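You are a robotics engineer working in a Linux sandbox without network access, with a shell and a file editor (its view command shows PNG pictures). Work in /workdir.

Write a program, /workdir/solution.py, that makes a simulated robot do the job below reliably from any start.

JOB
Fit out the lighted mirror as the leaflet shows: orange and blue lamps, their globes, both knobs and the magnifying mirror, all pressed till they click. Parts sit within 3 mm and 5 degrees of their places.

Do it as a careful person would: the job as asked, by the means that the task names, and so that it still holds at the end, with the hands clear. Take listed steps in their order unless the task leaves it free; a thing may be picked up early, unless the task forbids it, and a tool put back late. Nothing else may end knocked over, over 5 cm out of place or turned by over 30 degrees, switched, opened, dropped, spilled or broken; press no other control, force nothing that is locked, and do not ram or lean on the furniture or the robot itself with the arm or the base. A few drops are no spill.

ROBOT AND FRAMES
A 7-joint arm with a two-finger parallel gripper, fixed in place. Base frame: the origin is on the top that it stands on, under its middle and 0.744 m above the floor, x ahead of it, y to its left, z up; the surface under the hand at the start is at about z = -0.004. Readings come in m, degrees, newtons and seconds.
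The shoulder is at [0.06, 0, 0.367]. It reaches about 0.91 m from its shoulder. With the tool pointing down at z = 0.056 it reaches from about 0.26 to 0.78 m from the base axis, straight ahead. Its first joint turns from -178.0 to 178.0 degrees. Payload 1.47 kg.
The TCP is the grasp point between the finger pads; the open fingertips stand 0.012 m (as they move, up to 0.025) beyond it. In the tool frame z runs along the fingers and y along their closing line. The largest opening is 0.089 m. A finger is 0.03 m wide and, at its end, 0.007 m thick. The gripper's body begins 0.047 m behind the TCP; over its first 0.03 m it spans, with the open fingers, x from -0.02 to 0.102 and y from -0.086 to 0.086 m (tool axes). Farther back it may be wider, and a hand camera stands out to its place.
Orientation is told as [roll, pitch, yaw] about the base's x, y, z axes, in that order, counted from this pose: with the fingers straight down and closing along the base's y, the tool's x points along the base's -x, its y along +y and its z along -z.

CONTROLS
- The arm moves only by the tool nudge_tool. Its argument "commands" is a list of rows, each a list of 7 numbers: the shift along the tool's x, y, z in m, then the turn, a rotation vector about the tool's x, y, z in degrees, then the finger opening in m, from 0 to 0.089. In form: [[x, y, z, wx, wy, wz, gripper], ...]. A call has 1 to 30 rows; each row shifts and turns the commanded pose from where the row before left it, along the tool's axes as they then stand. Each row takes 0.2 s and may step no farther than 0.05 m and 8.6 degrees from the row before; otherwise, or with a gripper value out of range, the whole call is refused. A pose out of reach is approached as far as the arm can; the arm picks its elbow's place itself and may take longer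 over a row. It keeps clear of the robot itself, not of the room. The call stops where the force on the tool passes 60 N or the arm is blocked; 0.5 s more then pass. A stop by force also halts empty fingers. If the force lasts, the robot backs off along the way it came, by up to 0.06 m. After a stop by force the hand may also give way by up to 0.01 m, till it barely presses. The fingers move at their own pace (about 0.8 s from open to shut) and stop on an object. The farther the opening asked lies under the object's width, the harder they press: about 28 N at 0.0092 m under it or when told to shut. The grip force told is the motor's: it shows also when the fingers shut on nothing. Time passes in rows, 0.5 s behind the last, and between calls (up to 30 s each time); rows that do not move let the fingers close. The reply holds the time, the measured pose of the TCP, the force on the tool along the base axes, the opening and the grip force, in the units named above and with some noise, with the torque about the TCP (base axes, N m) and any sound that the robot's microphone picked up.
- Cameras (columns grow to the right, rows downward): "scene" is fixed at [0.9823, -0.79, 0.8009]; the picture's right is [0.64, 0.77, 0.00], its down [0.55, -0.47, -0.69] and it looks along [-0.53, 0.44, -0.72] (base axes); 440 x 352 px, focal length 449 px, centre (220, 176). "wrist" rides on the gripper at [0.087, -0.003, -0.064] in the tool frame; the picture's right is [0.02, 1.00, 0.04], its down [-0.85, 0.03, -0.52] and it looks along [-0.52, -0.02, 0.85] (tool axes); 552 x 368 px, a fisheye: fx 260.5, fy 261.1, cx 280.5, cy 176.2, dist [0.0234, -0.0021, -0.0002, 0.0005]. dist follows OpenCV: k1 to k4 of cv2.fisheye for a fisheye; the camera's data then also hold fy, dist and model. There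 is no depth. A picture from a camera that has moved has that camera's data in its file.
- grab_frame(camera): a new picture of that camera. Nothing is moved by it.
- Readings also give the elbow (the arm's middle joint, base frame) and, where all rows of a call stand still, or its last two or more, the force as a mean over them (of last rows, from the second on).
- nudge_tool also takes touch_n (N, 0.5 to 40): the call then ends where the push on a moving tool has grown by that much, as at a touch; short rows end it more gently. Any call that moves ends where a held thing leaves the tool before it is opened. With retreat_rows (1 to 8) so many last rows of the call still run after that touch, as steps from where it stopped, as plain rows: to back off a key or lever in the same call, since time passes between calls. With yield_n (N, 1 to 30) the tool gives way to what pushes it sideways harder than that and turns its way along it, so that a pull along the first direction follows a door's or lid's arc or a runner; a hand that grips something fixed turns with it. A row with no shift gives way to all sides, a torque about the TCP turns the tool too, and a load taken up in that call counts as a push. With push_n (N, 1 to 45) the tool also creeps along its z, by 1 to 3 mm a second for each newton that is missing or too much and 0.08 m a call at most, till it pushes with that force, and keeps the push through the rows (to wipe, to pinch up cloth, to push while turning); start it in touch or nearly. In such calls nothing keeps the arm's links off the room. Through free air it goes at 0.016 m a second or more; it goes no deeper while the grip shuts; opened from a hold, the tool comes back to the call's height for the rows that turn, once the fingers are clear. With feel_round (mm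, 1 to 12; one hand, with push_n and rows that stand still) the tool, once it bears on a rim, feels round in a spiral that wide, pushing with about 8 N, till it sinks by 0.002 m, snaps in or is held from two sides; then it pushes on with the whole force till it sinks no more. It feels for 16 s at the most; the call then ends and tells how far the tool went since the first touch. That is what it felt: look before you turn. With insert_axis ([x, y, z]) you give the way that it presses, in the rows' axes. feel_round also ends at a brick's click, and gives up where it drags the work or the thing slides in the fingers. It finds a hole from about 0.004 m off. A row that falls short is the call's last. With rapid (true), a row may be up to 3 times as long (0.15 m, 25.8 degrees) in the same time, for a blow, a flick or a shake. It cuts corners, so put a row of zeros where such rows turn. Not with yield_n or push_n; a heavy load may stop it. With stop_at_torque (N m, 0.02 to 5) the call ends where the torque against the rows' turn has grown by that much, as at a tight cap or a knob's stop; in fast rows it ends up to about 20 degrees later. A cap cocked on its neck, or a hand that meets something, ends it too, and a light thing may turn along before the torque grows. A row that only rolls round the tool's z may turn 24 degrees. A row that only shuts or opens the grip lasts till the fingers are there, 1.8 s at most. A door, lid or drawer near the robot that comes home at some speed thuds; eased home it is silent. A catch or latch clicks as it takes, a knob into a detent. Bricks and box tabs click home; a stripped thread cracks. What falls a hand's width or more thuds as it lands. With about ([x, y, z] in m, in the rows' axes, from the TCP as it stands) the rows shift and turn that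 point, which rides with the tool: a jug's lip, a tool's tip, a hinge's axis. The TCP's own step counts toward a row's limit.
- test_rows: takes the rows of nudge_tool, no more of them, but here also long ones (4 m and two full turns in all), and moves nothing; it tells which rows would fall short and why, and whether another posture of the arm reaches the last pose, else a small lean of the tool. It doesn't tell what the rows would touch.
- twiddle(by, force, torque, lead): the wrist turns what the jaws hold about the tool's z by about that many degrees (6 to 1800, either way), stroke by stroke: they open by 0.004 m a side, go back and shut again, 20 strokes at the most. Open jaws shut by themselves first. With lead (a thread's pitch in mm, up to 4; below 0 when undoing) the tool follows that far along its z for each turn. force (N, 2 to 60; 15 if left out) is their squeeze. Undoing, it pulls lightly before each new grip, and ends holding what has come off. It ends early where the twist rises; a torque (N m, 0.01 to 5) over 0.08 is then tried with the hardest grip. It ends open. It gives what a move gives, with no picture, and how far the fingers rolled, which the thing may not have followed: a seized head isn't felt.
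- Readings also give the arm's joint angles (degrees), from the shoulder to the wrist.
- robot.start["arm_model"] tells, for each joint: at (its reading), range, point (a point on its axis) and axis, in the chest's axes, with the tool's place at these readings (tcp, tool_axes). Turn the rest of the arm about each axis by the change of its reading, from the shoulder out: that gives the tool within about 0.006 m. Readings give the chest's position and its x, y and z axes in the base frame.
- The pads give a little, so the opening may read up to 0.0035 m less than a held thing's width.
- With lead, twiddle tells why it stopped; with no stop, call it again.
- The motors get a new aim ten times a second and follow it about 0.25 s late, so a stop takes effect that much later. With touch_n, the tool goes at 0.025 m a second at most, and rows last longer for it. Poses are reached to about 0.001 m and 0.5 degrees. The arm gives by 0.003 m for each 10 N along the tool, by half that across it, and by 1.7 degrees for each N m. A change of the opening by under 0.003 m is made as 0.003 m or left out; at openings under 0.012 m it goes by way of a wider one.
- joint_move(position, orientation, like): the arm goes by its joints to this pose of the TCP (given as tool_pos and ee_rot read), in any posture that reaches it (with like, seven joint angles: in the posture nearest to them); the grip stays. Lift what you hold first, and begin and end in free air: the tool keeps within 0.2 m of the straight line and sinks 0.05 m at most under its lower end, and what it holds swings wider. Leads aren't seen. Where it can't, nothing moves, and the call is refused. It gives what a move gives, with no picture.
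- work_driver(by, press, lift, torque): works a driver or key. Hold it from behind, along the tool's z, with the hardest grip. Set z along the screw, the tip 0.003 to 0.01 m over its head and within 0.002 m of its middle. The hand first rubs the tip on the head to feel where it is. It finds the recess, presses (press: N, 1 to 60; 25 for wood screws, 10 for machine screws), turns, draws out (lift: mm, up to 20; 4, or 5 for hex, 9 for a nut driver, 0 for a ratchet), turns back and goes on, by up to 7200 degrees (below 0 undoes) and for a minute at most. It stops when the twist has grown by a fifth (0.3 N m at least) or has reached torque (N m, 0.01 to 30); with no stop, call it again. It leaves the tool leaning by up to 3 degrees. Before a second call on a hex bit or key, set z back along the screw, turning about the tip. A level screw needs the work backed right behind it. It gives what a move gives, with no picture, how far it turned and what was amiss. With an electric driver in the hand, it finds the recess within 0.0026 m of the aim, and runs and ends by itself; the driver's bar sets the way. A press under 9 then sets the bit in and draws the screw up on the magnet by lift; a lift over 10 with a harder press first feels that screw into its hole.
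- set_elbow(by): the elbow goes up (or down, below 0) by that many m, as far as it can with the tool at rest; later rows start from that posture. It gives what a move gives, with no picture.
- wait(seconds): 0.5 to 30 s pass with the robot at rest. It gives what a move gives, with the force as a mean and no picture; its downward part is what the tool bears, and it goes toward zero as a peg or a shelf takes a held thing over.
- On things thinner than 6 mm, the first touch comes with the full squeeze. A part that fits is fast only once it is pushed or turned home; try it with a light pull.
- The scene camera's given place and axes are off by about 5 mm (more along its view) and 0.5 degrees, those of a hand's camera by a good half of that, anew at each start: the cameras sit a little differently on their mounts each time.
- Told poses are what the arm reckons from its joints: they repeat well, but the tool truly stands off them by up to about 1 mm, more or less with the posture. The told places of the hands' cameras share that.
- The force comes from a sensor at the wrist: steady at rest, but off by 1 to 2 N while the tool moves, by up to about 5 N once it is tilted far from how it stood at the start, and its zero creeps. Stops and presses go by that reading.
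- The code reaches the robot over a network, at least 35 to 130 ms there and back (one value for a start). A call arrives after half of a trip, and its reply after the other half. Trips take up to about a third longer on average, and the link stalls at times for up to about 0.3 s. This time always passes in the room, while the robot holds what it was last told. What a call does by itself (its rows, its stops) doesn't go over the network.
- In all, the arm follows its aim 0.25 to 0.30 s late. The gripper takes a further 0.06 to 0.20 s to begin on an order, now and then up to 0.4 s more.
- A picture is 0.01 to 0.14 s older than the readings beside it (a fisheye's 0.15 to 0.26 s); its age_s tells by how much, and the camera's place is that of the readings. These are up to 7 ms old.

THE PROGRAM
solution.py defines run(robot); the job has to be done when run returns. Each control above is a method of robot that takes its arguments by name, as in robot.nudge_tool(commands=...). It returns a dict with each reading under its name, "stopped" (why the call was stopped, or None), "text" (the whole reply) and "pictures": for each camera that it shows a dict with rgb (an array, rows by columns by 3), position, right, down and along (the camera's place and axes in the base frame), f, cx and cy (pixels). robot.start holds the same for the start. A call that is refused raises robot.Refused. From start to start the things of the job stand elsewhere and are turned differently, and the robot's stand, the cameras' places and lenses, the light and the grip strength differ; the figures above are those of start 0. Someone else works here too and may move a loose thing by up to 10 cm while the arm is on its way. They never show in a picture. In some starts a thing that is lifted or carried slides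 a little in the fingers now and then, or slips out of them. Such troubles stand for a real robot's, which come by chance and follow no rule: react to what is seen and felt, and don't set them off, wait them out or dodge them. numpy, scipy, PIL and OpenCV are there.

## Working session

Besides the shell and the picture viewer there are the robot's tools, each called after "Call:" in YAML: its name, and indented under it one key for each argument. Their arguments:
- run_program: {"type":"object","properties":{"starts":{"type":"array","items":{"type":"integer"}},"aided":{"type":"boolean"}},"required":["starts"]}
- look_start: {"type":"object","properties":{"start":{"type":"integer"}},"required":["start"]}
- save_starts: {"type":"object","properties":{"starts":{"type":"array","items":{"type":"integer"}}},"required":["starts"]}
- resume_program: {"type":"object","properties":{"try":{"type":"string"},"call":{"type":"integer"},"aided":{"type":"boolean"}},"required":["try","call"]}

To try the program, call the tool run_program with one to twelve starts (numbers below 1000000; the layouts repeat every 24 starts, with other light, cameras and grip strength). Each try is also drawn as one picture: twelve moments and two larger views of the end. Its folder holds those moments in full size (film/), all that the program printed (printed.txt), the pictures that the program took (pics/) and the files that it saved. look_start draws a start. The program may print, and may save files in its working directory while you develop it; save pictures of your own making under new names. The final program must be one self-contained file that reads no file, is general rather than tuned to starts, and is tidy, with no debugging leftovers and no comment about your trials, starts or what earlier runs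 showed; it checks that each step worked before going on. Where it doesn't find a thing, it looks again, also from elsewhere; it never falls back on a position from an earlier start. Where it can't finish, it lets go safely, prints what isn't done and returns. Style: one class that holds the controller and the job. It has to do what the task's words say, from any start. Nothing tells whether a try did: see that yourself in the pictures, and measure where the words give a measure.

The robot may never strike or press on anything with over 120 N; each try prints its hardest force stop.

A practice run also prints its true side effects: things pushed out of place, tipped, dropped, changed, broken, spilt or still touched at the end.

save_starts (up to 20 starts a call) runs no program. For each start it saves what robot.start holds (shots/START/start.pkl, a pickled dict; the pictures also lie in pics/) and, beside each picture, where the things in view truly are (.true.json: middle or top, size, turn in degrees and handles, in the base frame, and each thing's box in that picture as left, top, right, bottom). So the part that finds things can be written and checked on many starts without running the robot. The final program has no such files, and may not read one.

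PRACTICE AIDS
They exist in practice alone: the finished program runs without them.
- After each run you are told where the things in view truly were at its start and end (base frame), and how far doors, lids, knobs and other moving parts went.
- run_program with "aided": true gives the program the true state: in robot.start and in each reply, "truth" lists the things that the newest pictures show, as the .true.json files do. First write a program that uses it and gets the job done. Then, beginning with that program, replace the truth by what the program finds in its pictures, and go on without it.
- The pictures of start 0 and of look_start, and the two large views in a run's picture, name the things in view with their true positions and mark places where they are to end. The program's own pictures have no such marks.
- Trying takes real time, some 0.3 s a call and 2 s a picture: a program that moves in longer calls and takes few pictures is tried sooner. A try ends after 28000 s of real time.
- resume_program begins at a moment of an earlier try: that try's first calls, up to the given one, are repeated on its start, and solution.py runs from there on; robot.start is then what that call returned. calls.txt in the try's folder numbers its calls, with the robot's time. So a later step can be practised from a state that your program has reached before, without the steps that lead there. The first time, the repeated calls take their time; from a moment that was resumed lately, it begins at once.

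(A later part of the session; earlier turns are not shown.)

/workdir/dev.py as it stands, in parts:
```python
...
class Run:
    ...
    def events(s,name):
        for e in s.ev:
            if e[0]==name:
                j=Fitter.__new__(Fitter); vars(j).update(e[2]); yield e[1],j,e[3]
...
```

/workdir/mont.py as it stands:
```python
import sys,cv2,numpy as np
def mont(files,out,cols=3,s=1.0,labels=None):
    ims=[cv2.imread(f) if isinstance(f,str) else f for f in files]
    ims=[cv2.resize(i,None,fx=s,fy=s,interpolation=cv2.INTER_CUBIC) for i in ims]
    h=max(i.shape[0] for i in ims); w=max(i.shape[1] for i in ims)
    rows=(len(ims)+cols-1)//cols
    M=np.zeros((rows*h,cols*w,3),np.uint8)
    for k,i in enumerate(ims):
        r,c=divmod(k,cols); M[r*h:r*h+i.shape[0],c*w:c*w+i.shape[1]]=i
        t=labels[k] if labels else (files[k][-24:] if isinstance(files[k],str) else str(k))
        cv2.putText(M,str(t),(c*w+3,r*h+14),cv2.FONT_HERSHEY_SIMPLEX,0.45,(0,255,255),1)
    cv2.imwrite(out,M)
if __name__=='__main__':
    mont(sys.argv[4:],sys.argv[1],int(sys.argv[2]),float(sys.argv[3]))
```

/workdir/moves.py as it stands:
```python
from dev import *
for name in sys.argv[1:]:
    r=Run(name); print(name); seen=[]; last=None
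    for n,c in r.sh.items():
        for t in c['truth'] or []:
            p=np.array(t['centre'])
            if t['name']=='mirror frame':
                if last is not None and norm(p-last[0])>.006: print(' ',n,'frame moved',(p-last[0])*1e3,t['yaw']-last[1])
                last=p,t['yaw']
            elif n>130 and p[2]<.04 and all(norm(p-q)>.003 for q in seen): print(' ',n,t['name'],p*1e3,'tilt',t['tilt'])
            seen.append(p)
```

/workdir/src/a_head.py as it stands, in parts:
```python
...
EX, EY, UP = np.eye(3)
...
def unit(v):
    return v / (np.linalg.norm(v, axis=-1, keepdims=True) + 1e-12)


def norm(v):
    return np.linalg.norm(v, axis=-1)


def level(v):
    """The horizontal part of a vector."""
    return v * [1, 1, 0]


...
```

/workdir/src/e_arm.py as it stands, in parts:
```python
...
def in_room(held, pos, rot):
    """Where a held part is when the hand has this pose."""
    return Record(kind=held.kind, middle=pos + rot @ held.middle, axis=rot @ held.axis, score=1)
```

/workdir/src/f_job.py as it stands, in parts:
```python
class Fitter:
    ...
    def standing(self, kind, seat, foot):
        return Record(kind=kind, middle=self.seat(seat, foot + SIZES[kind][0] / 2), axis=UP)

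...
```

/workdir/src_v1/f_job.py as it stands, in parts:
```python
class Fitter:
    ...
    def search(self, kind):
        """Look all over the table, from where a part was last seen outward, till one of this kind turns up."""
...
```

Call:
run_program:
  starts: [3,9,13,18]
  aided: true

```text
start 3: the program ran to its end; ended at 2126 s after 1442 calls; force stops 0; side effects: none; picture: runs/028_start3/film.png
truly, at the start (base frame, m): mirror frame middle [0.471, -0.354, 0.018], turned 95.0 degrees; warm lamp middle [0.292, -0.15, 0.007], turned -176.0 degrees; lamp globe middle [0.394, -0.658, 0.021], turned 104.0 degrees; cool lamp middle [0.54, 0.095, -0.001], turned -28.0 degrees; lamp globe middle [0.577, -0.657, 0.021], turned 36.0 degrees; warm lamp middle [0.447, -0.173, 0.007], turned 174.0 degrees; lamp globe middle [0.412, -0.598, 0.021], turned 81.0 degrees; cool lamp middle [0.558, 0.008, 0.002], turned 143.0 degrees; lamp globe middle [0.581, -0.523, 0.021], turned 137.0 degrees; cool lamp middle [0.46, 0.044, -0.001], turned 129.0 degrees; lamp globe middle [0.37, -0.565, 0.021], turned -62.0 degrees; warm lamp middle [0.467, -0.053, 0.007], turned 81.0 degrees; lamp globe middle [0.304, -0.381, 0.021], turned 59.0 degrees; cool lamp middle [0.53, -0.123, 0.007], turned 97.0 degrees; lamp globe middle [0.346, -0.641, 0.021], turned -92.0 degrees; warm lamp middle [0.391, 0.024, -0.001], turned -176.0 degrees
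truly, at the end (base frame, m): mirror frame middle [0.313, -0.615, 0.052], turned 90.0 degrees; warm lamp middle [0.345, -0.723, 0.091], turned 19.0 degrees; cool lamp middle [0.282, -0.507, 0.067], turned 139.0 degrees; lamp globe middle [0.279, -0.722, 0.072], turned -46.0 degrees; warm lamp middle [0.218, -0.506, 0.043], turned 45.0 degrees; lamp globe middle [0.214, -0.722, 0.048], turned 62.0 degrees; cool lamp middle [0.28, -0.722, 0.067], turned 51.0 degrees; lamp globe middle [0.581, -0.523, 0.021], turned 137.0 degrees; warm lamp middle [0.216, -0.722, 0.043], turned 46.0 degrees; lamp globe middle [0.245, -0.202, 0.01], turned 139.0 degrees; cool lamp middle [0.217, -0.65, 0.043], turned -56.0 degrees; warm lamp middle [0.346, -0.507, 0.091], turned 150.0 degrees; lamp globe middle [0.442, -0.723, 0.013], turned 123.0 degrees; dimmer knob middle [0.374, -0.159, 0.008], turned -37.0 degrees; tone knob middle [0.531, 0.045, 0.0], turned 93.0 degrees; magnifying mirror middle [0.298, -0.019, 0.01], turned 20.0 degrees
Trouble with the orange lamp: the part doesn't go into its seat.
Trouble with the orange lamp: the part doesn't go into its seat.
Trouble with the blue lamp: the part doesn't go into its seat.
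Trouble with the blue lamp: the part doesn't go into its seat.
Trouble with the globe: there is no room for the fingers.
Trouble with the globe: the part has left the fingers.
Trouble with the globe: the mirror frame isn't to be seen.
Trouble with the globe: the mirror frame isn't to be seen.
Trouble with the globe: the mirror frame isn't to be seen.
Trouble with the globe: the mirror frame isn't to be seen.
Trouble with the globe: the mirror frame isn't to be seen.
Trouble with the globe: the mirror frame isn't to be seen.
Trouble with the globe: the mirror frame isn't to be seen.
Trouble with the globe: the mirror frame isn't to be seen.
Trouble with the globe: the mirror frame isn't to be seen.
Trouble with the globe: the mirror frame isn't to be seen.
Stopped: the globe couldn't be fitted. Not fitted: globe, globe, globe, globe, globe, globe, globe, red knob, black knob, magnifier.
calls 1442 secs 3233

start 9: the program ran to its end; ended at 1052 s after 780 calls; force stops 0; side effects: none; picture: runs/028_start9/film.png
truly, at the start (base frame, m): mirror frame middle [0.375, -0.394, 0.025], turned 87.0 degrees; warm lamp middle [0.278, -0.174, 0.014], turned -169.0 degrees; lamp globe middle [0.269, -0.553, 0.028], turned 89.0 degrees; cool lamp middle [0.462, -0.2, 0.014], turned 118.0 degrees; lamp globe middle [0.485, -0.589, 0.028], turned 27.0 degrees; warm lamp middle [0.367, -0.225, 0.014], turned 73.0 degrees; lamp globe middle [0.402, -0.65, 0.028], turned 102.0 degrees; cool lamp middle [0.351, -0.118, 0.014], turned 79.0 degrees; lamp globe middle [0.406, -0.58, 0.028], turned -50.0 degrees; cool lamp middle [0.235, -0.039, 0.007], turned 84.0 degrees; lamp globe middle [0.12, -0.67, 0.02], turned -77.0 degrees; warm lamp middle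 [0.3, -0.092, 0.014], turned 172.0 degrees; lamp globe middle [0.334, -0.583, 0.028], turned 56.0 degrees; cool lamp middle [0.293, -0.129, 0.014], turned 82.0 degrees; lamp globe middle [0.315, -0.739, 0.02], turned -171.0 degrees; warm lamp middle [0.531, -0.127, 0.011], turned 25.0 degrees
truly, at the end (base frame, m): mirror frame middle [0.375, -0.394, 0.025], turned 87.0 degrees; warm lamp middle [0.281, -0.493, 0.049], turned 48.0 degrees; lamp globe middle [0.269, -0.553, 0.028], turned 89.0 degrees; cool lamp middle [0.462, -0.2, 0.015], turned 118.0 degrees; lamp globe middle [0.485, -0.589, 0.028], turned 27.0 degrees; warm lamp middle [0.209, -0.503, 0.015], turned 95.0 degrees; lamp globe middle [0.402, -0.65, 0.028], turned 102.0 degrees; cool lamp middle [0.351, -0.118, 0.015], turned 79.0 degrees; lamp globe middle [0.406, -0.58, 0.028], turned -50.0 degrees; cool lamp middle [0.235, -0.039, 0.007], turned 84.0 degrees; lamp globe middle [0.12, -0.67, 0.02], turned -77.0 degrees; warm lamp middle [0.174, -0.596, 0.007], turned 115.0 degrees; lamp globe middle [0.334, -0.583, 0.028], turned 56.0 degrees; cool lamp middle [0.293, -0.129, 0.015], turned 82.0 degrees; lamp globe middle [0.315, -0.739, 0.02], turned -171.0 degrees; warm lamp middle [0.29, -0.287, 0.049], turned -125.0 degrees
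Trouble with the orange lamp: the part doesn't go into its seat.
Trouble with the orange lamp: the part isn't where it was.
Trouble with the orange lamp: the fingers didn't close on the part.
Trouble with the orange lamp: the fingers didn't close on the part.
Trouble with the orange lamp: the part isn't where it was.
Trouble with the orange lamp: the part isn't where it was.
Trouble with the orange lamp: the fingers didn't close on the part.
Trouble with the orange lamp: the fingers didn't close on the part.
Trouble with the orange lamp: the part isn't where it was.
Trouble with the orange lamp: the part isn't where it was.
Trouble with the orange lamp: the fingers didn't close on the part.
Trouble with the orange lamp: the part has left the fingers.
Trouble with the orange lamp: the part isn't where it was.
Stopped: the orange lamp couldn't be fitted. Not fitted: orange lamp, orange lamp, blue lamp, blue lamp, blue lamp, blue lamp, globe, globe, globe, globe, globe, globe, globe, globe, red knob, black knob, magnifier.
calls 780 secs 1436

start 13: the program ran to its end; ended at 2941 s after 2019 calls; force stops 0; side effects: none; picture: runs/028_start13/film.png
truly, at the start (base frame, m): mirror frame middle [0.493, -0.305, 0.02], turned 107.0 degrees; warm lamp middle [0.584, -0.086, 0.009], turned -17.0 degrees; lamp globe middle [0.615, -0.597, 0.022], turned -42.0 degrees; cool lamp middle [0.466, 0.031, 0.002], turned 17.0 degrees; lamp globe middle [0.628, -0.478, 0.022], turned -88.0 degrees; warm lamp middle [0.509, -0.012, 0.009], turned 141.0 degrees; lamp globe middle [0.538, -0.618, 0.022], turned -66.0 degrees; cool lamp middle [0.564, 0.064, 0.002], turned 21.0 degrees; lamp globe middle [0.302, -0.427, 0.012], turned -79.0 degrees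; cool lamp middle [0.58, 0.131, 0.002], turned 92.0 degrees; lamp globe middle [0.27, -0.572, 0.015], turned -99.0 degrees; warm lamp middle [0.629, -0.064, 0.009], turned 145.0 degrees; lamp globe middle [0.429, -0.518, 0.022], turned -171.0 degrees; cool lamp middle [0.396, -0.045, 0.009], turned 72.0 degrees; lamp globe middle [0.362, -0.66, 0.012], turned 65.0 degrees; warm lamp middle [0.459, -0.058, 0.009], turned 103.0 degrees
truly, at the end (base frame, m): mirror frame middle [0.274, -0.55, 0.051], turned 82.0 degrees; warm lamp middle [0.171, -0.637, 0.076], turned -1.0 degrees; lamp globe middle [0.615, -0.598, 0.022], turned -42.0 degrees; cool lamp middle [0.235, -0.644, 0.086], turned -5.0 degrees; lamp globe middle [0.234, -0.643, 0.092], turned -54.0 degrees; warm lamp middle [0.325, -0.45, 0.064], turned 45.0 degrees; lamp globe middle [0.538, -0.618, 0.022], turned -66.0 degrees; cool lamp middle [0.189, -0.503, 0.054], turned -35.0 degrees; cool lamp middle [0.261, -0.443, 0.054], turned 62.0 degrees; warm lamp middle [0.197, -0.436, 0.044], turned -36.0 degrees; lamp globe middle [0.429, -0.519, 0.022], turned -171.0 degrees; cool lamp middle [0.18, -0.57, 0.065], turned 27.0 degrees; lamp globe middle [0.362, -0.66, 0.012], turned 65.0 degrees; warm lamp middle [0.299, -0.651, 0.097], turned 24.0 degrees; lamp globe middle [0.325, -0.449, 0.069], turned 127.0 degrees; dimmer knob middle [0.353, -0.049, 0.01], turned 162.0 degrees
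Trouble with the orange lamp: the part doesn't go into its seat.
Trouble with the blue lamp: the part doesn't go into its seat.
Trouble with the blue lamp: the part doesn't go into its seat.
Trouble with the blue lamp: the part doesn't go into its seat.
Trouble with the blue lamp: the part doesn't go into its seat.
Trouble with the blue lamp: the part doesn't go into its seat.
Trouble with the blue lamp: the part doesn't go into its seat.
Trouble with the blue lamp: the part doesn't go into its seat.
Trouble with the blue lamp: the part doesn't go into its seat.
Trouble with the globe: the part has left the fingers.
Trouble with the globe: the mirror frame isn't to be seen.
Trouble with the globe: the mirror frame isn't to be seen.
Trouble with the globe: the mirror frame isn't to be seen.
Trouble with the globe: the mirror frame isn't to be seen.
Trouble with the globe: the mirror frame isn't to be seen.
Trouble with the globe: the mirror frame isn't to be seen.
Trouble with the globe: the mirror frame isn't to be seen.
Trouble with the globe: the mirror frame isn't to be seen.
Trouble with the globe: the mirror frame isn't to be seen.
Trouble with the globe: the mirror frame isn't to be seen.
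Trouble with the globe: the mirror frame isn't to be seen.
Stopped: the globe couldn't be fitted. Not fitted: globe, globe, globe, globe, globe, globe, globe, red knob, black knob, magnifier.
calls 2019 secs 4337

start 18: the program ran to its end; ended at 2442 s after 1674 calls; force stops 0; side effects: none; picture: runs/028_start18/film.png
truly, at the start (base frame, m): mirror frame middle [0.474, -0.294, 0.016], turned 98.0 degrees; warm lamp middle [0.616, -0.065, 0.005], turned -124.0 degrees; lamp globe middle [0.539, -0.617, 0.019], turned 94.0 degrees; cool lamp middle [0.536, -0.038, 0.005], turned -92.0 degrees; lamp globe middle [0.602, -0.538, 0.019], turned 168.0 degrees; warm lamp middle [0.411, 0.093, -0.003], turned -168.0 degrees; lamp globe middle [0.262, -0.609, 0.011], turned 110.0 degrees; cool lamp middle [0.334, -0.096, 0.005], turned 94.0 degrees; lamp globe middle [0.311, -0.294, 0.019], turned 73.0 degrees; cool lamp middle [0.565, 0.097, -0.003], turned -83.0 degrees; lamp globe middle [0.43, -0.591, 0.019], turned -32.0 degrees; warm lamp middle [0.475, 0.049, -0.003], turned -70.0 degrees; lamp globe middle [0.493, -0.49, 0.019], turned -52.0 degrees; cool lamp middle [0.622, 0.056, -0.003], turned -80.0 degrees; lamp globe middle [0.352, -0.65, 0.008], turned -174.0 degrees; warm lamp middle [0.356, 0.048, -0.003], turned 36.0 degrees
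truly, at the end (base frame, m): mirror frame middle [0.474, -0.294, 0.016], turned 98.0 degrees; warm lamp middle [0.4, -0.412, 0.04], turned -108.0 degrees; lamp globe middle [0.532, -0.392, 0.046], turned 50.0 degrees; cool lamp middle [0.435, -0.194, 0.04], turned -41.0 degrees; lamp globe middle [0.466, -0.402, 0.046], turned 159.0 degrees; warm lamp middle [0.532, -0.392, 0.04], turned 138.0 degrees; lamp globe middle [0.4, -0.412, 0.046], turned 81.0 degrees; lamp globe middle [0.389, -0.343, 0.046], turned 58.0 degrees; cool lamp middle [0.389, -0.343, 0.04], turned 49.0 degrees; lamp globe middle [0.379, -0.273, 0.046], turned -8.0 degrees; cool lamp middle [0.466, -0.402, 0.04], turned 72.0 degrees; lamp globe middle [0.435, -0.194, 0.046], turned 157.0 degrees; warm lamp middle [0.501, -0.184, 0.04], turned 118.0 degrees; lamp globe middle [0.501, -0.184, 0.046], turned 92.0 degrees; dimmer knob middle [0.575, -0.362, 0.031], turned -140.0 degrees; tone knob middle [0.566, -0.3, 0.031], turned 2.0 degrees
Trouble with the orange lamp: no clear pose is in reach.
Trouble with the globe: there is no room for the fingers.
Trouble with the globe: there is no room for the fingers.
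Trouble with the red knob: no red knob is to be found.
All parts are fitted.
calls 1661 secs 3382
```

```bash
cd /workdir && cat > ins.py <<'E'
"""ins.py RUN.. : one line per set_in: pecks, end offset, true in-hand error at the foot, frame error"""
from dev import *
import re
NM={'orange lamp':'warm lamp','blue lamp':'cool lamp','globe':'lamp globe','red knob':'tone knob','black knob':'dimmer knob','magnifier':'magnifying mirror'}
for n in sys.argv[1:]:
    r=Run(n); L=open(r.dir+'/log.txt').read().split('\n'); print(n); idx=[i for i,l in enumerate(L) if '> set_in' in l]; last=None
    for (k,j,a),i in zip(r.events('set_in'),idx):
        step=a[0]; e=next(m for m in range(i+1,len(L)) if re.search('[<!] set_in',L[m])); seg=L[i:e+1]
        ks=[q for q in r.sh if k<q<int(L[e].split()[0])]
        if not ks: print(k,step[0],L[e][10:].strip()); continue
        c=r.sh[ks[0]]; p=in_room(j.held,c['p'],c['R']); home=j.standing(*step).middle-c['R']@j.held.middle
        P=[np.array(re.search(r'\[([^\]]*)\]',l)[1].split(),float)-home*1e3 for l in seg if 'STOP' in l]
        T=[t for t in c['truth'] or [] if t['name']==NM[step[0]] and norm(np.array(t['centre'])-p.middle)<.02]
        x=unit(level(c['R'][:,0]-c['R'][:,2]*c['R'][2,0]/c['R'][2,2])); A=np.c_[x,np.cross(UP,x),UP]
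        tr='true%s tilt%d'%(((T[0]['centre']-p.middle)@A*1e3).round(1),T[0]['tilt']) if T else ''
        print(k,step[0][:5],'p%d r%d'%tuple(np.degrees(np.arcsin(c['R'][2,:2]))),tr,'n%d'%len(P),'z',*['%.1f'%q[2] for q in P[:4]],'end',(P[-1]@A).round(1) if P else '','FAIL' if '!' in L[e] else '','snap' if any('snap' in l for l in seg) else '')
E
python3 ins.py 028_start3 028_start9 028_start13
```

```text
028_start3
223 orang p65 r0 true[ 0.3 -0.5 -0.8] tilt1 n26 z 4.5 7.8 7.9 4.6 end [-1.3 -0.3  9.5] FAIL 
344 orang p65 r0 true[ 0.1 -0.1 -0.1] tilt1 n1 z 3.6 end [0.1 0.  3.6]  
386 orang p64 r0 true[ 0.9  0.2 -1.9] tilt1 n24 z 10.1 7.7 7.9 10.5 end [ 2.2  0.1 11.4] FAIL 
500 orang p65 r0 true[ 0.3 -0.6  0. ] tilt1 n2 z 7.7 4.1 end [-0.2  0.5  4.1]  
547 orang p-48 r0 true[-0.9 -0.3 -1.3] tilt0 n4 z 9.4 9.8 10.0 8.3 end [ 1.1 -0.6  8.3]  snap
601 orang p64 r0 true[-0.  -0.7  0.1] tilt1 n6 z 7.4 4.2 8.2 4.2 end [-0.7  0.4  4. ]  
658 blue  p-40 r0 true[ 0.2 -0.1 -1.4] tilt1 n1 z 2.8 end [0.3 0.  2.8]  
704 blue  p65 r0 true[-0.1 -0.3 -1.1] tilt1 n24 z 4.4 4.4 9.1 4.6 end [1.3 0.1 8.9] FAIL 
819 blue  p65 r0 true[-0.1  0.6 -0. ] tilt1 n2 z 7.9 4.0 end [ 0.3 -0.5  4. ]  
867 blue  p65 r0 true[-2.8  0.1 -4.4] tilt13 n24 z 13.7 13.8 13.8 13.4 end [-1.3 -2.6 14. ] FAIL 
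975 blue  p65 r0 true[0.2 0.2 0. ] tilt1 n18 z 8.0 7.9 4.4 4.5 end [-1.3 -0.7  3.9]  
1067 blue  p65 r0 true[ 0.3 -0.7 -0.4] tilt1 n1 z 3.1 end [-0.4  0.3  3.1]  
1113 globe p-24 r0 true[-0.7 -0.6 -0.7] tilt0 n1 z -0.1 end [-0.   0.8 -0.1]  
1122 globe p-24 r0 true[-0.9  0.  -0. ] tilt0 n1 z -0.1 end [ 0.1  0.1 -0.1]  
1129 globe p-24 r0 true[-0.6 -0.1 -0.3] tilt0 n0 z end   
1136 globe p-24 r0 true[-1.2 -0.2 -0.6] tilt0 n0 z end   
1143 globe p-24 r0 true[-1.   0.1 -0. ] tilt0 n1 z 0.2 end [ 1.1 -0.9  0.2]  
1150 globe p-24 r0 true[-0.8  0.3 -0.3] tilt0 n1 z 1.4 end [ 0.6 -0.6  1.4]  
1211 globe p42 r0 true[ 0.8 -0.2 -0. ] tilt1 n1 z 0.0 end [-0.1 -0.2  0. ]  
1222 globe p42 r0 true[ 0.8 -0.6  0. ] tilt0 n1 z 0.1 end [ 0.4 -0.1  0.1]  
1229 globe p41 r0 true[ 0.3 -0.6 -0.1] tilt1 n0 z end   
1236 globe p42 r0 true[ 0.4 -0.3  0.3] tilt0 n1 z 0.0 end [-0.1 -0.2  0. ]  
1245 globe p42 r0 true[ 1.  -0.5 -0.4] tilt0 n0 z end   
1252 globe p41 r0 true[ 0.9  0.4 -0. ] tilt0 n0 z end   snap
1263 globe p41 r0 true[ 0.6 -0.4 -2.3] tilt12 n1 z 259.5 end [  53.3 -114.4  259.5] FAIL 
028_start9
225 orang p64 r0 true[ 0.3  0.4 -2.1] tilt3 n24 z 9.4 9.3 4.6 9.4 end [-0.7 -0.8  8.1] FAIL 
412 orang p65 r0 true[ 1.4  0.2 -0.5] tilt1 n3 z 8.4 9.2 3.4 end [-2.1  0.2  3.4]  
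465 orang p-51 r0 true[ 0.7  0.4 -2.1] tilt2 n3 z 10.6 10.8 2.9 end [-1.1  1.   2.9]  
757 orange lamp ! set_in the part has left the fingers
028_start13
224 orang p65 r0 true[ 0.9 -0.2 -0.1] tilt1 n0 z end   
268 orang p64 r0 true[ 0.8 -0.4 -0.5] tilt1 n2 z 7.9 2.1 end [-0.1  0.4  2.1]  
315 orang p65 r0 true[ 1.3  0.4 -1. ] tilt1 n24 z 8.5 8.4 8.4 9.8 end [-0.6  2.1  9.3] FAIL 
426 orang p65 r0 true[ 1.  -0.5 -1.3] tilt1 n3 z 4.4 4.4 1.7 end [-1.7  0.2  1.7]  
478 orang p65 r0 true[ 2.  -0.1  0.3] tilt1 n5 z 8.5 9.0 8.9 7.6 end [-2.2 -0.2  1.5]  
530 blue  p65 r0 true[-0.1  0.4  0.1] tilt1 n1 z 4.2 end [-0.2 -0.   4.2]  
573 blue  p65 r0 true[-0.1 -0.1 -0.8] tilt1 n28 z 4.4 4.4 4.4 9.2 end [-1.5  2.1  9.2] FAIL 
696 blue  p65 r0 true[0.2 0.8 0.1] tilt1 n31 z 4.9 4.7 4.6 8.3 end [1.7 1.7 9.3] FAIL 
822 blue  p65 r0 true[ 1.5  0.2 -0.8] tilt1 n31 z 5.1 5.4 5.1 7.8 end [-2.   0.1  9.2] FAIL 
950 blue  p65 r0 true[0.9 0.3 0. ] tilt1 n30 z 4.7 8.4 7.4 4.4 end [ 0.3 -2.2  8.6] FAIL 
1071 blue  p65 r0 true[ 1.5  0.6 -0.7] tilt0 n2 z 7.4 1.3 end [-0.8  0.3  1.3]  
1115 blue  p65 r0 true[ 0.  -0.3  0.3] tilt1 n26 z 6.9 6.7 7.2 6.8 end [-1.1 -0.9  4. ]  
1233 blue  p65 r0 true[ 2.   0.3 -1.5] tilt1 n24 z 9.4 9.8 8.6 9.7 end [-1.7  0.8  8.7] FAIL 
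1341 blue  p65 r0 true[ 0.   0.1 -1.1] tilt1 n25 z 8.4 5.8 9.0 5.8 end [0.1 1.7 8.3] FAIL 
1458 blue  p65 r0 true[ 1.6  0.4 -0.8] tilt1 n24 z 8.9 9.3 9.5 10.2 end [ 1.1 -2.3 11.1] FAIL 
1568 blue  p65 r0 true[ 0.6  0.4 -0.8] tilt1 n24 z 8.4 8.7 9.3 9.3 end [ 2.4 -1.  10. ] FAIL 
1679 blue  p65 r0 true[ 1.3 -0.5 -1.9] tilt1 n1 z 2.3 end [-0.3  0.3  2.3]  
1722 globe p0 r0  n0 z end   
1730 globe p0 r0  n1 z -0.1 end [ 0.6  0.2 -0.1]  
1737 globe p0 r0  n1 z 1.3 end [0.4 0.6 1.3]  
1776 globe p-15 r0 true[-0.3 -0.7  0.2] tilt0 n1 z -0.2 end [ 0.4  0.4 -0.2]  
1785 globe p-15 r0 true[-0.4 -0.1 -0. ] tilt0 n1 z -0.1 end [ 0.1  0.5 -0.1]  
1792 globe p-14 r0 true[-0.3 -0.6 -0.4] tilt0 n1 z 6.4 end [-0.1 -0.   6.4]  
1802 globe p-14 r0 true[-0.1 -0.  -0.1] tilt1 n1 z -0.2 end [ 1.4  0.6 -0.2]  
1809 globe p-14 r0 true[ 0.1 -0.1 -0.2] tilt0 n0 z end   
1816 globe p-14 r0 true[-0.2 -0.7 -0.4] tilt1 n1 z -0.1 end [ 0.6 -0.3 -0.1]  snap
1823 globe p-14 r0 true[-0.7 -0.5 -2.3] tilt11 n1 z 256.4 end [  59.1 -125.9  256.4] FAIL 
```

```bash
cd /workdir && cat > pk.py <<'E'
from dev import *
import re
for arg in sys.argv[1:]:
    n,k0=arg.split(':'); r=Run(n); L=open(r.dir+'/log.txt').read().split('\n'); idx=[i for i,l in enumerate(L) if '> set_in' in l]
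    for (k,j,a),i in zip(r.events('set_in'),idx):
        if k!=int(k0): continue
        step=a[0]; e=next(m for m in range(i+1,len(L)) if re.search('[<!] set_in',L[m])); c=r.sh[min(q for q in r.sh if q>k)]; home=j.standing(*step).middle-c['R']@j.held.middle
        x=unit(level(c['R'][:,0]-c['R'][:,2]*c['R'][2,0]/c['R'][2,2])); A=np.c_[x,np.cross(UP,x),UP]
        F=[t for t in c['truth'] if 'frame' in t['name']][0]
        print(arg,step[1],'held',j.held.middle*1e3,'frame err',(F['centre']-j.frame.pos)@A*1e3)
        print('; '.join('%.1f %.1f %.1f'%tuple((np.array(re.search(r'\[([^\]]*)\]',l)[1].split(),float)-home*1e3)@A) for l in L[i:e] if 'STOP' in l)[:330])
E
python3 pk.py 028_start13:315 028_start13:1233 028_start13:1568 028_start13:573 028_start3:386; grep -E "^ *(32[0-9]) " runs/028_start13/log.txt | grep nudge | cut -c1-100
```

```text
028_start13:315 (-106, -43.1) held [ 2.08 -0.   23.02] frame err [ 0.11  0.21 -6.67]
-0.0 0.3 8.5; 0.2 -0.4 8.4; -1.0 -0.6 8.4; 1.5 1.2 9.8; -1.3 0.9 8.5; 0.1 1.1 8.9; 0.6 0.2 8.7; -0.4 -1.2 8.7; 0.2 -0.5 8.8; 0.6 -0.4 8.7; 1.6 0.5 9.4; 0.1 -1.0 8.9; 0.7 -0.7 8.9; 1.5 -0.2 9.8; -1.2 2.4 9.6; -2.0 0.2 8.5; 1.4 -1.0 9.5; 0.5 2.8 9.6; -0.7 -1.1 8.5; -0.2 -1.0 8.7; 0.3 -1.3 8.9; -1.5 -1.0 8.6; -0.7 -1.5 9.0; -0.6 2.
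028_start13:1233 (106, 24.2) held [-1.37  0.   26.32] frame err [ 0.53  0.36 -6.67]
-0.6 0.4 9.4; 0.8 0.5 9.8; -1.2 -0.4 8.6; -0.1 -0.5 9.7; 1.0 -0.6 10.1; -0.0 1.2 10.2; -0.9 -1.3 9.6; 1.1 -0.8 10.2; -0.4 -2.2 10.1; -1.8 0.8 8.7; 1.9 0.7 10.2; 1.4 2.3 10.1; -1.5 0.9 8.6; -1.2 1.2 9.3; 0.9 -2.3 9.9; -0.9 1.1 9.5; -0.4 2.7 10.2; 1.9 -0.6 10.3; -2.0 -0.9 9.0; -0.1 -1.7 10.2; -2.7 0.1 9.0; 2.1 -2.3 10.3; -2.1 -2.4
028_start13:1568 (106, 24.2) held [-0.51  0.   25.  ] frame err [-0.78  0.76 -6.67]
-0.5 0.3 8.4; -0.5 -0.2 8.7; 0.3 0.2 9.3; 0.0 -0.4 9.3; 0.1 1.2 8.8; 1.8 -0.4 10.0; 0.5 0.7 9.1; 1.3 -1.1 10.2; -0.6 -1.8 10.1; -1.1 1.1 8.0; -1.7 -0.4 9.5; 1.6 0.7 10.1; 1.1 2.2 10.1; -0.8 1.7 5.4; 0.2 -2.0 9.9; -2.3 0.0 9.6; -0.3 2.3 8.8; -1.9 -1.7 10.2; -2.1 0.8 8.9; 1.6 -2.1 10.0; 2.9 0.1 9.9; -1.2 1.5 8.3; 1.8 0.9 10.0; 2.4
028_start13:573 (35.5, 91.5) held [-1.07  0.   25.52] frame err [-0.22  0.27 -6.67]
0.0 0.2 4.4; -0.2 -0.3 4.4; 0.3 -0.2 4.4; -2.3 1.3 9.2; -0.2 -0.1 4.5; 0.1 1.3 8.0; -1.2 0.7 8.7; 0.1 0.9 8.0; 0.3 0.6 7.1; 0.2 -0.9 4.5; 1.4 -0.5 8.1; -0.8 -0.4 7.7; -0.2 -0.7 4.4; -1.0 -0.4 4.5; 0.4 0.5 7.7; 0.3 -0.1 7.3; 0.8 0.9 8.6; -0.9 -0.9 7.8; -0.8 -0.9 7.3; -0.2 -0.8 4.4; 0.7 -0.9 8.5; -0.7 -1.3 7.7; -0.5 -1.1 4.5; 1.6 
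028_start3:386 (106, 91.5) held [ 1.65 -0.   23.52] frame err [-0.01 -0.16 -7.01]
0.2 -0.0 10.1; -1.5 -0.0 7.7; -0.7 -0.3 7.9; -0.4 1.4 10.5; -0.3 -1.0 9.8; 0.5 0.9 10.5; 0.9 -0.3 10.8; 0.3 -1.5 10.9; 1.8 1.4 11.5; 1.5 -0.2 11.3; -1.6 1.0 10.5; -1.1 -0.8 9.9; 1.4 -1.3 11.3; -0.3 1.7 11.1; -0.9 -0.8 9.6; -1.1 -1.1 10.1; 0.6 2.4 11.6; -1.0 -2.6 11.7; -1.2 -0.3 9.7; -1.5 -0.4 9.8; 2.3 0.8 11.4; -2.0 0.5 10.5; -2
 321  640      . nudge [ 574.1 -370.6   64.9] F [-0.7 -1.  -0.3] g13.7   
 322  645      . nudge [ 574.5 -371.3   59.8] F [-0.7 -0.9  0.6] g13.7   STOP
 323  647      . nudge [ 574.2 -371.4   63.9] F [-1.1 -0.8 -0.9] g13.7   
 324  648      . nudge [ 573.3 -371.2   64.9] F [-0.5 -1.1 -0.5] g13.7   
 325  652      . nudge [ 573.8 -371.2   59.7] F [-0.8 -0.7  0.2] g13.7   STOP
 326  656      . nudge [ 574.  -372.3   64.4] F [-0.6 -1.1 -0.4] g13.7   
 327  658      . nudge [ 574.5 -369.3   64.9] F [-0.7 -1.4 -0.3] g13.7   
 328  661      . nudge [ 574.3 -370.3   59.8] F [ 0.1 -0.9  2.3] g13.7   
 329  666      . nudge [ 574.2 -370.    59.7] F [-0.5 -0.9  1. ] g13.7   STOP
```

```bash
cd /workdir && python3 moves.py 028_start9 | cut -c1-150 | head -20; grep -E "< locate|! (take|pick|set_in|lay)|< lay|> lay|< press|heard|left the" runs/028_start9/log.txt | cut -c1-150 | head -44
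```

```text
028_start9
  317 warm lamp [ 174. -589.    7.] tilt 91
  370 warm lamp [ 176. -483.    7.] tilt 91
  662 warm lamp [ 174. -596.    7.] tilt 91
  713 warm lamp [ 176. -521.    7.] tilt 91
  735 warm lamp [ 176. -529.    7.] tilt 91
  764 warm lamp [ 209. -503.   15.] tilt 91
 215  381    < locate [orange lamp@[299.  -92.7  15.5] ax[-22 -98   0] s0.87 l0.00, [shot209, shot212, shot215]]
 304  580     ! set_in the part doesn't go into its seat
 305  582    > lay_down [orange lamp, [-106, 91.5], 0]
 326  624    < locate [orange lamp@[ 178.4 -589.8   15.5] ax[100   2   0] s0.65 l0.00, [shot320, shot323, shot326]]
 333  637   ! pick the part isn't where it was
 349  660    < locate [orange lamp@[ 366.5 -224.7   15.5] ax[ 98 -20   0] s0.84 l0.00, [shot343, shot346, shot349]]
 358  679   > lay_down [orange lamp, [-106, 91.5], 0]
 379  719    < locate [orange lamp@[ 179.7 -483.7   15.5] ax[87 50  0] s0.67 l0.00, [shot373, shot376, shot379]]
 387  734    ! take the fingers didn't close on the part
 387  734   ! pick the fingers didn't close on the part
 402  758    < locate [orange lamp@[ 277.2 -174.3   15.5] ax[-28  96   0] s0.83 l0.00, [shot396, shot399, shot402]]
 440  858     . nudge [ 280.2 -493.1   90.4] F [ 1.7 -2.  30.7] g0.0    heard: snap
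 441  861    < press True
 454  878    < locate [orange lamp@[ 530.7 -126.4   11.3] ax[-92  -2  39] s0.87 l0.00, [shot448, shot451, shot454]]
 488  961     . nudge [ 289.5 -285.7   90.1] F [ 1.1  0.  28.6] g0.0    heard: snap
 489  964    < press True
 505  987    < locate [orange lamp@[ 178.6 -589.4   15.5] ax[100   1   0] s0.65 l0.00, [shot499, shot502, shot505]]
 513 1005    ! take the fingers didn't close on the part
 513 1005   ! pick the fingers didn't close on the part
 527 1024    < locate [orange lamp@[ 179.  -482.4   15.5] ax[87 50  0] s0.63 l0.00, [shot521, shot524, shot527]]
 534 1038   ! pick the part isn't where it was
 551 1062    < locate [orange lamp@[ 178.  -587.3   15.5] ax[100  -2   0] s0.66 l0.00, [shot545, shot548, shot551]]
 558 1075   ! pick the part isn't where it was
 575 1096    < locate [orange lamp@[ 179.2 -482.3   15.5] ax[87 50  0] s0.63 l0.00, [shot569, shot572, shot575]]
 583 1109    ! take the fingers didn't close on the part
 583 1109   ! pick the fingers didn't close on the part
 597 1130    < locate [orange lamp@[ 178.4 -587.6   15.5] ax[100  -5   0] s0.64 l0.00, [shot591, shot594, shot597]]
 605 1147    ! take the fingers didn't close on the part
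 605 1147   ! pick the fingers didn't close on the part
 619 1165    < locate [orange lamp@[ 179.3 -482.4   15.5] ax[86 50  0] s0.65 l0.00, [shot613, shot616, shot619]]
 626 1178   ! pick the part isn't where it was
 644 1203    < locate [orange lamp@[ 178.1 -590.7   15.5] ax[100  -2   0] s0.67 l0.00, [shot638, shot641, shot644]]
 653 1220   > lay_down [orange lamp, [-106, -43.1], 0]
 671 1257    < locate [orange lamp@[ 178.9 -597.4   15.5] ax[78 63  0] s0.63 l0.00, [shot665, shot668, shot671]]
 678 1269   ! pick the part isn't where it was
 695 1291    < locate [orange lamp@[ 179.  -482.5   15.5] ax[86 51  0] s0.64 l0.00, [shot689, shot692, shot695]]
 704 1309   > lay_down [orange lamp, [-106, -43.1], 0]
 722 1342    < locate [orange lamp@[ 180.9 -521.5   15.5] ax[100  -3   0] s0.65 l0.00, [shot716, shot719, shot722]]
 730 1357    ! take the fingers didn't close on the part
 730 1357   ! pick the fingers didn't close on the part
 744 1377    < locate [orange lamp@[ 180.4 -528.8   15.5] ax[100  -1   0] s0.64 l0.00, [shot738, shot741, shot744]]
 758 1402        . joint [ 243.8 -528.3   92.4] F [-0.5 -0.8  0.6] g0.0 [-51  51  -7  85 -33  68  99]  STOP heard: thud stopped: the held thing left t
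 758 1402       ! approach the part has left the fingers
 758 1402      ! hover_over the part has left the fingers
```

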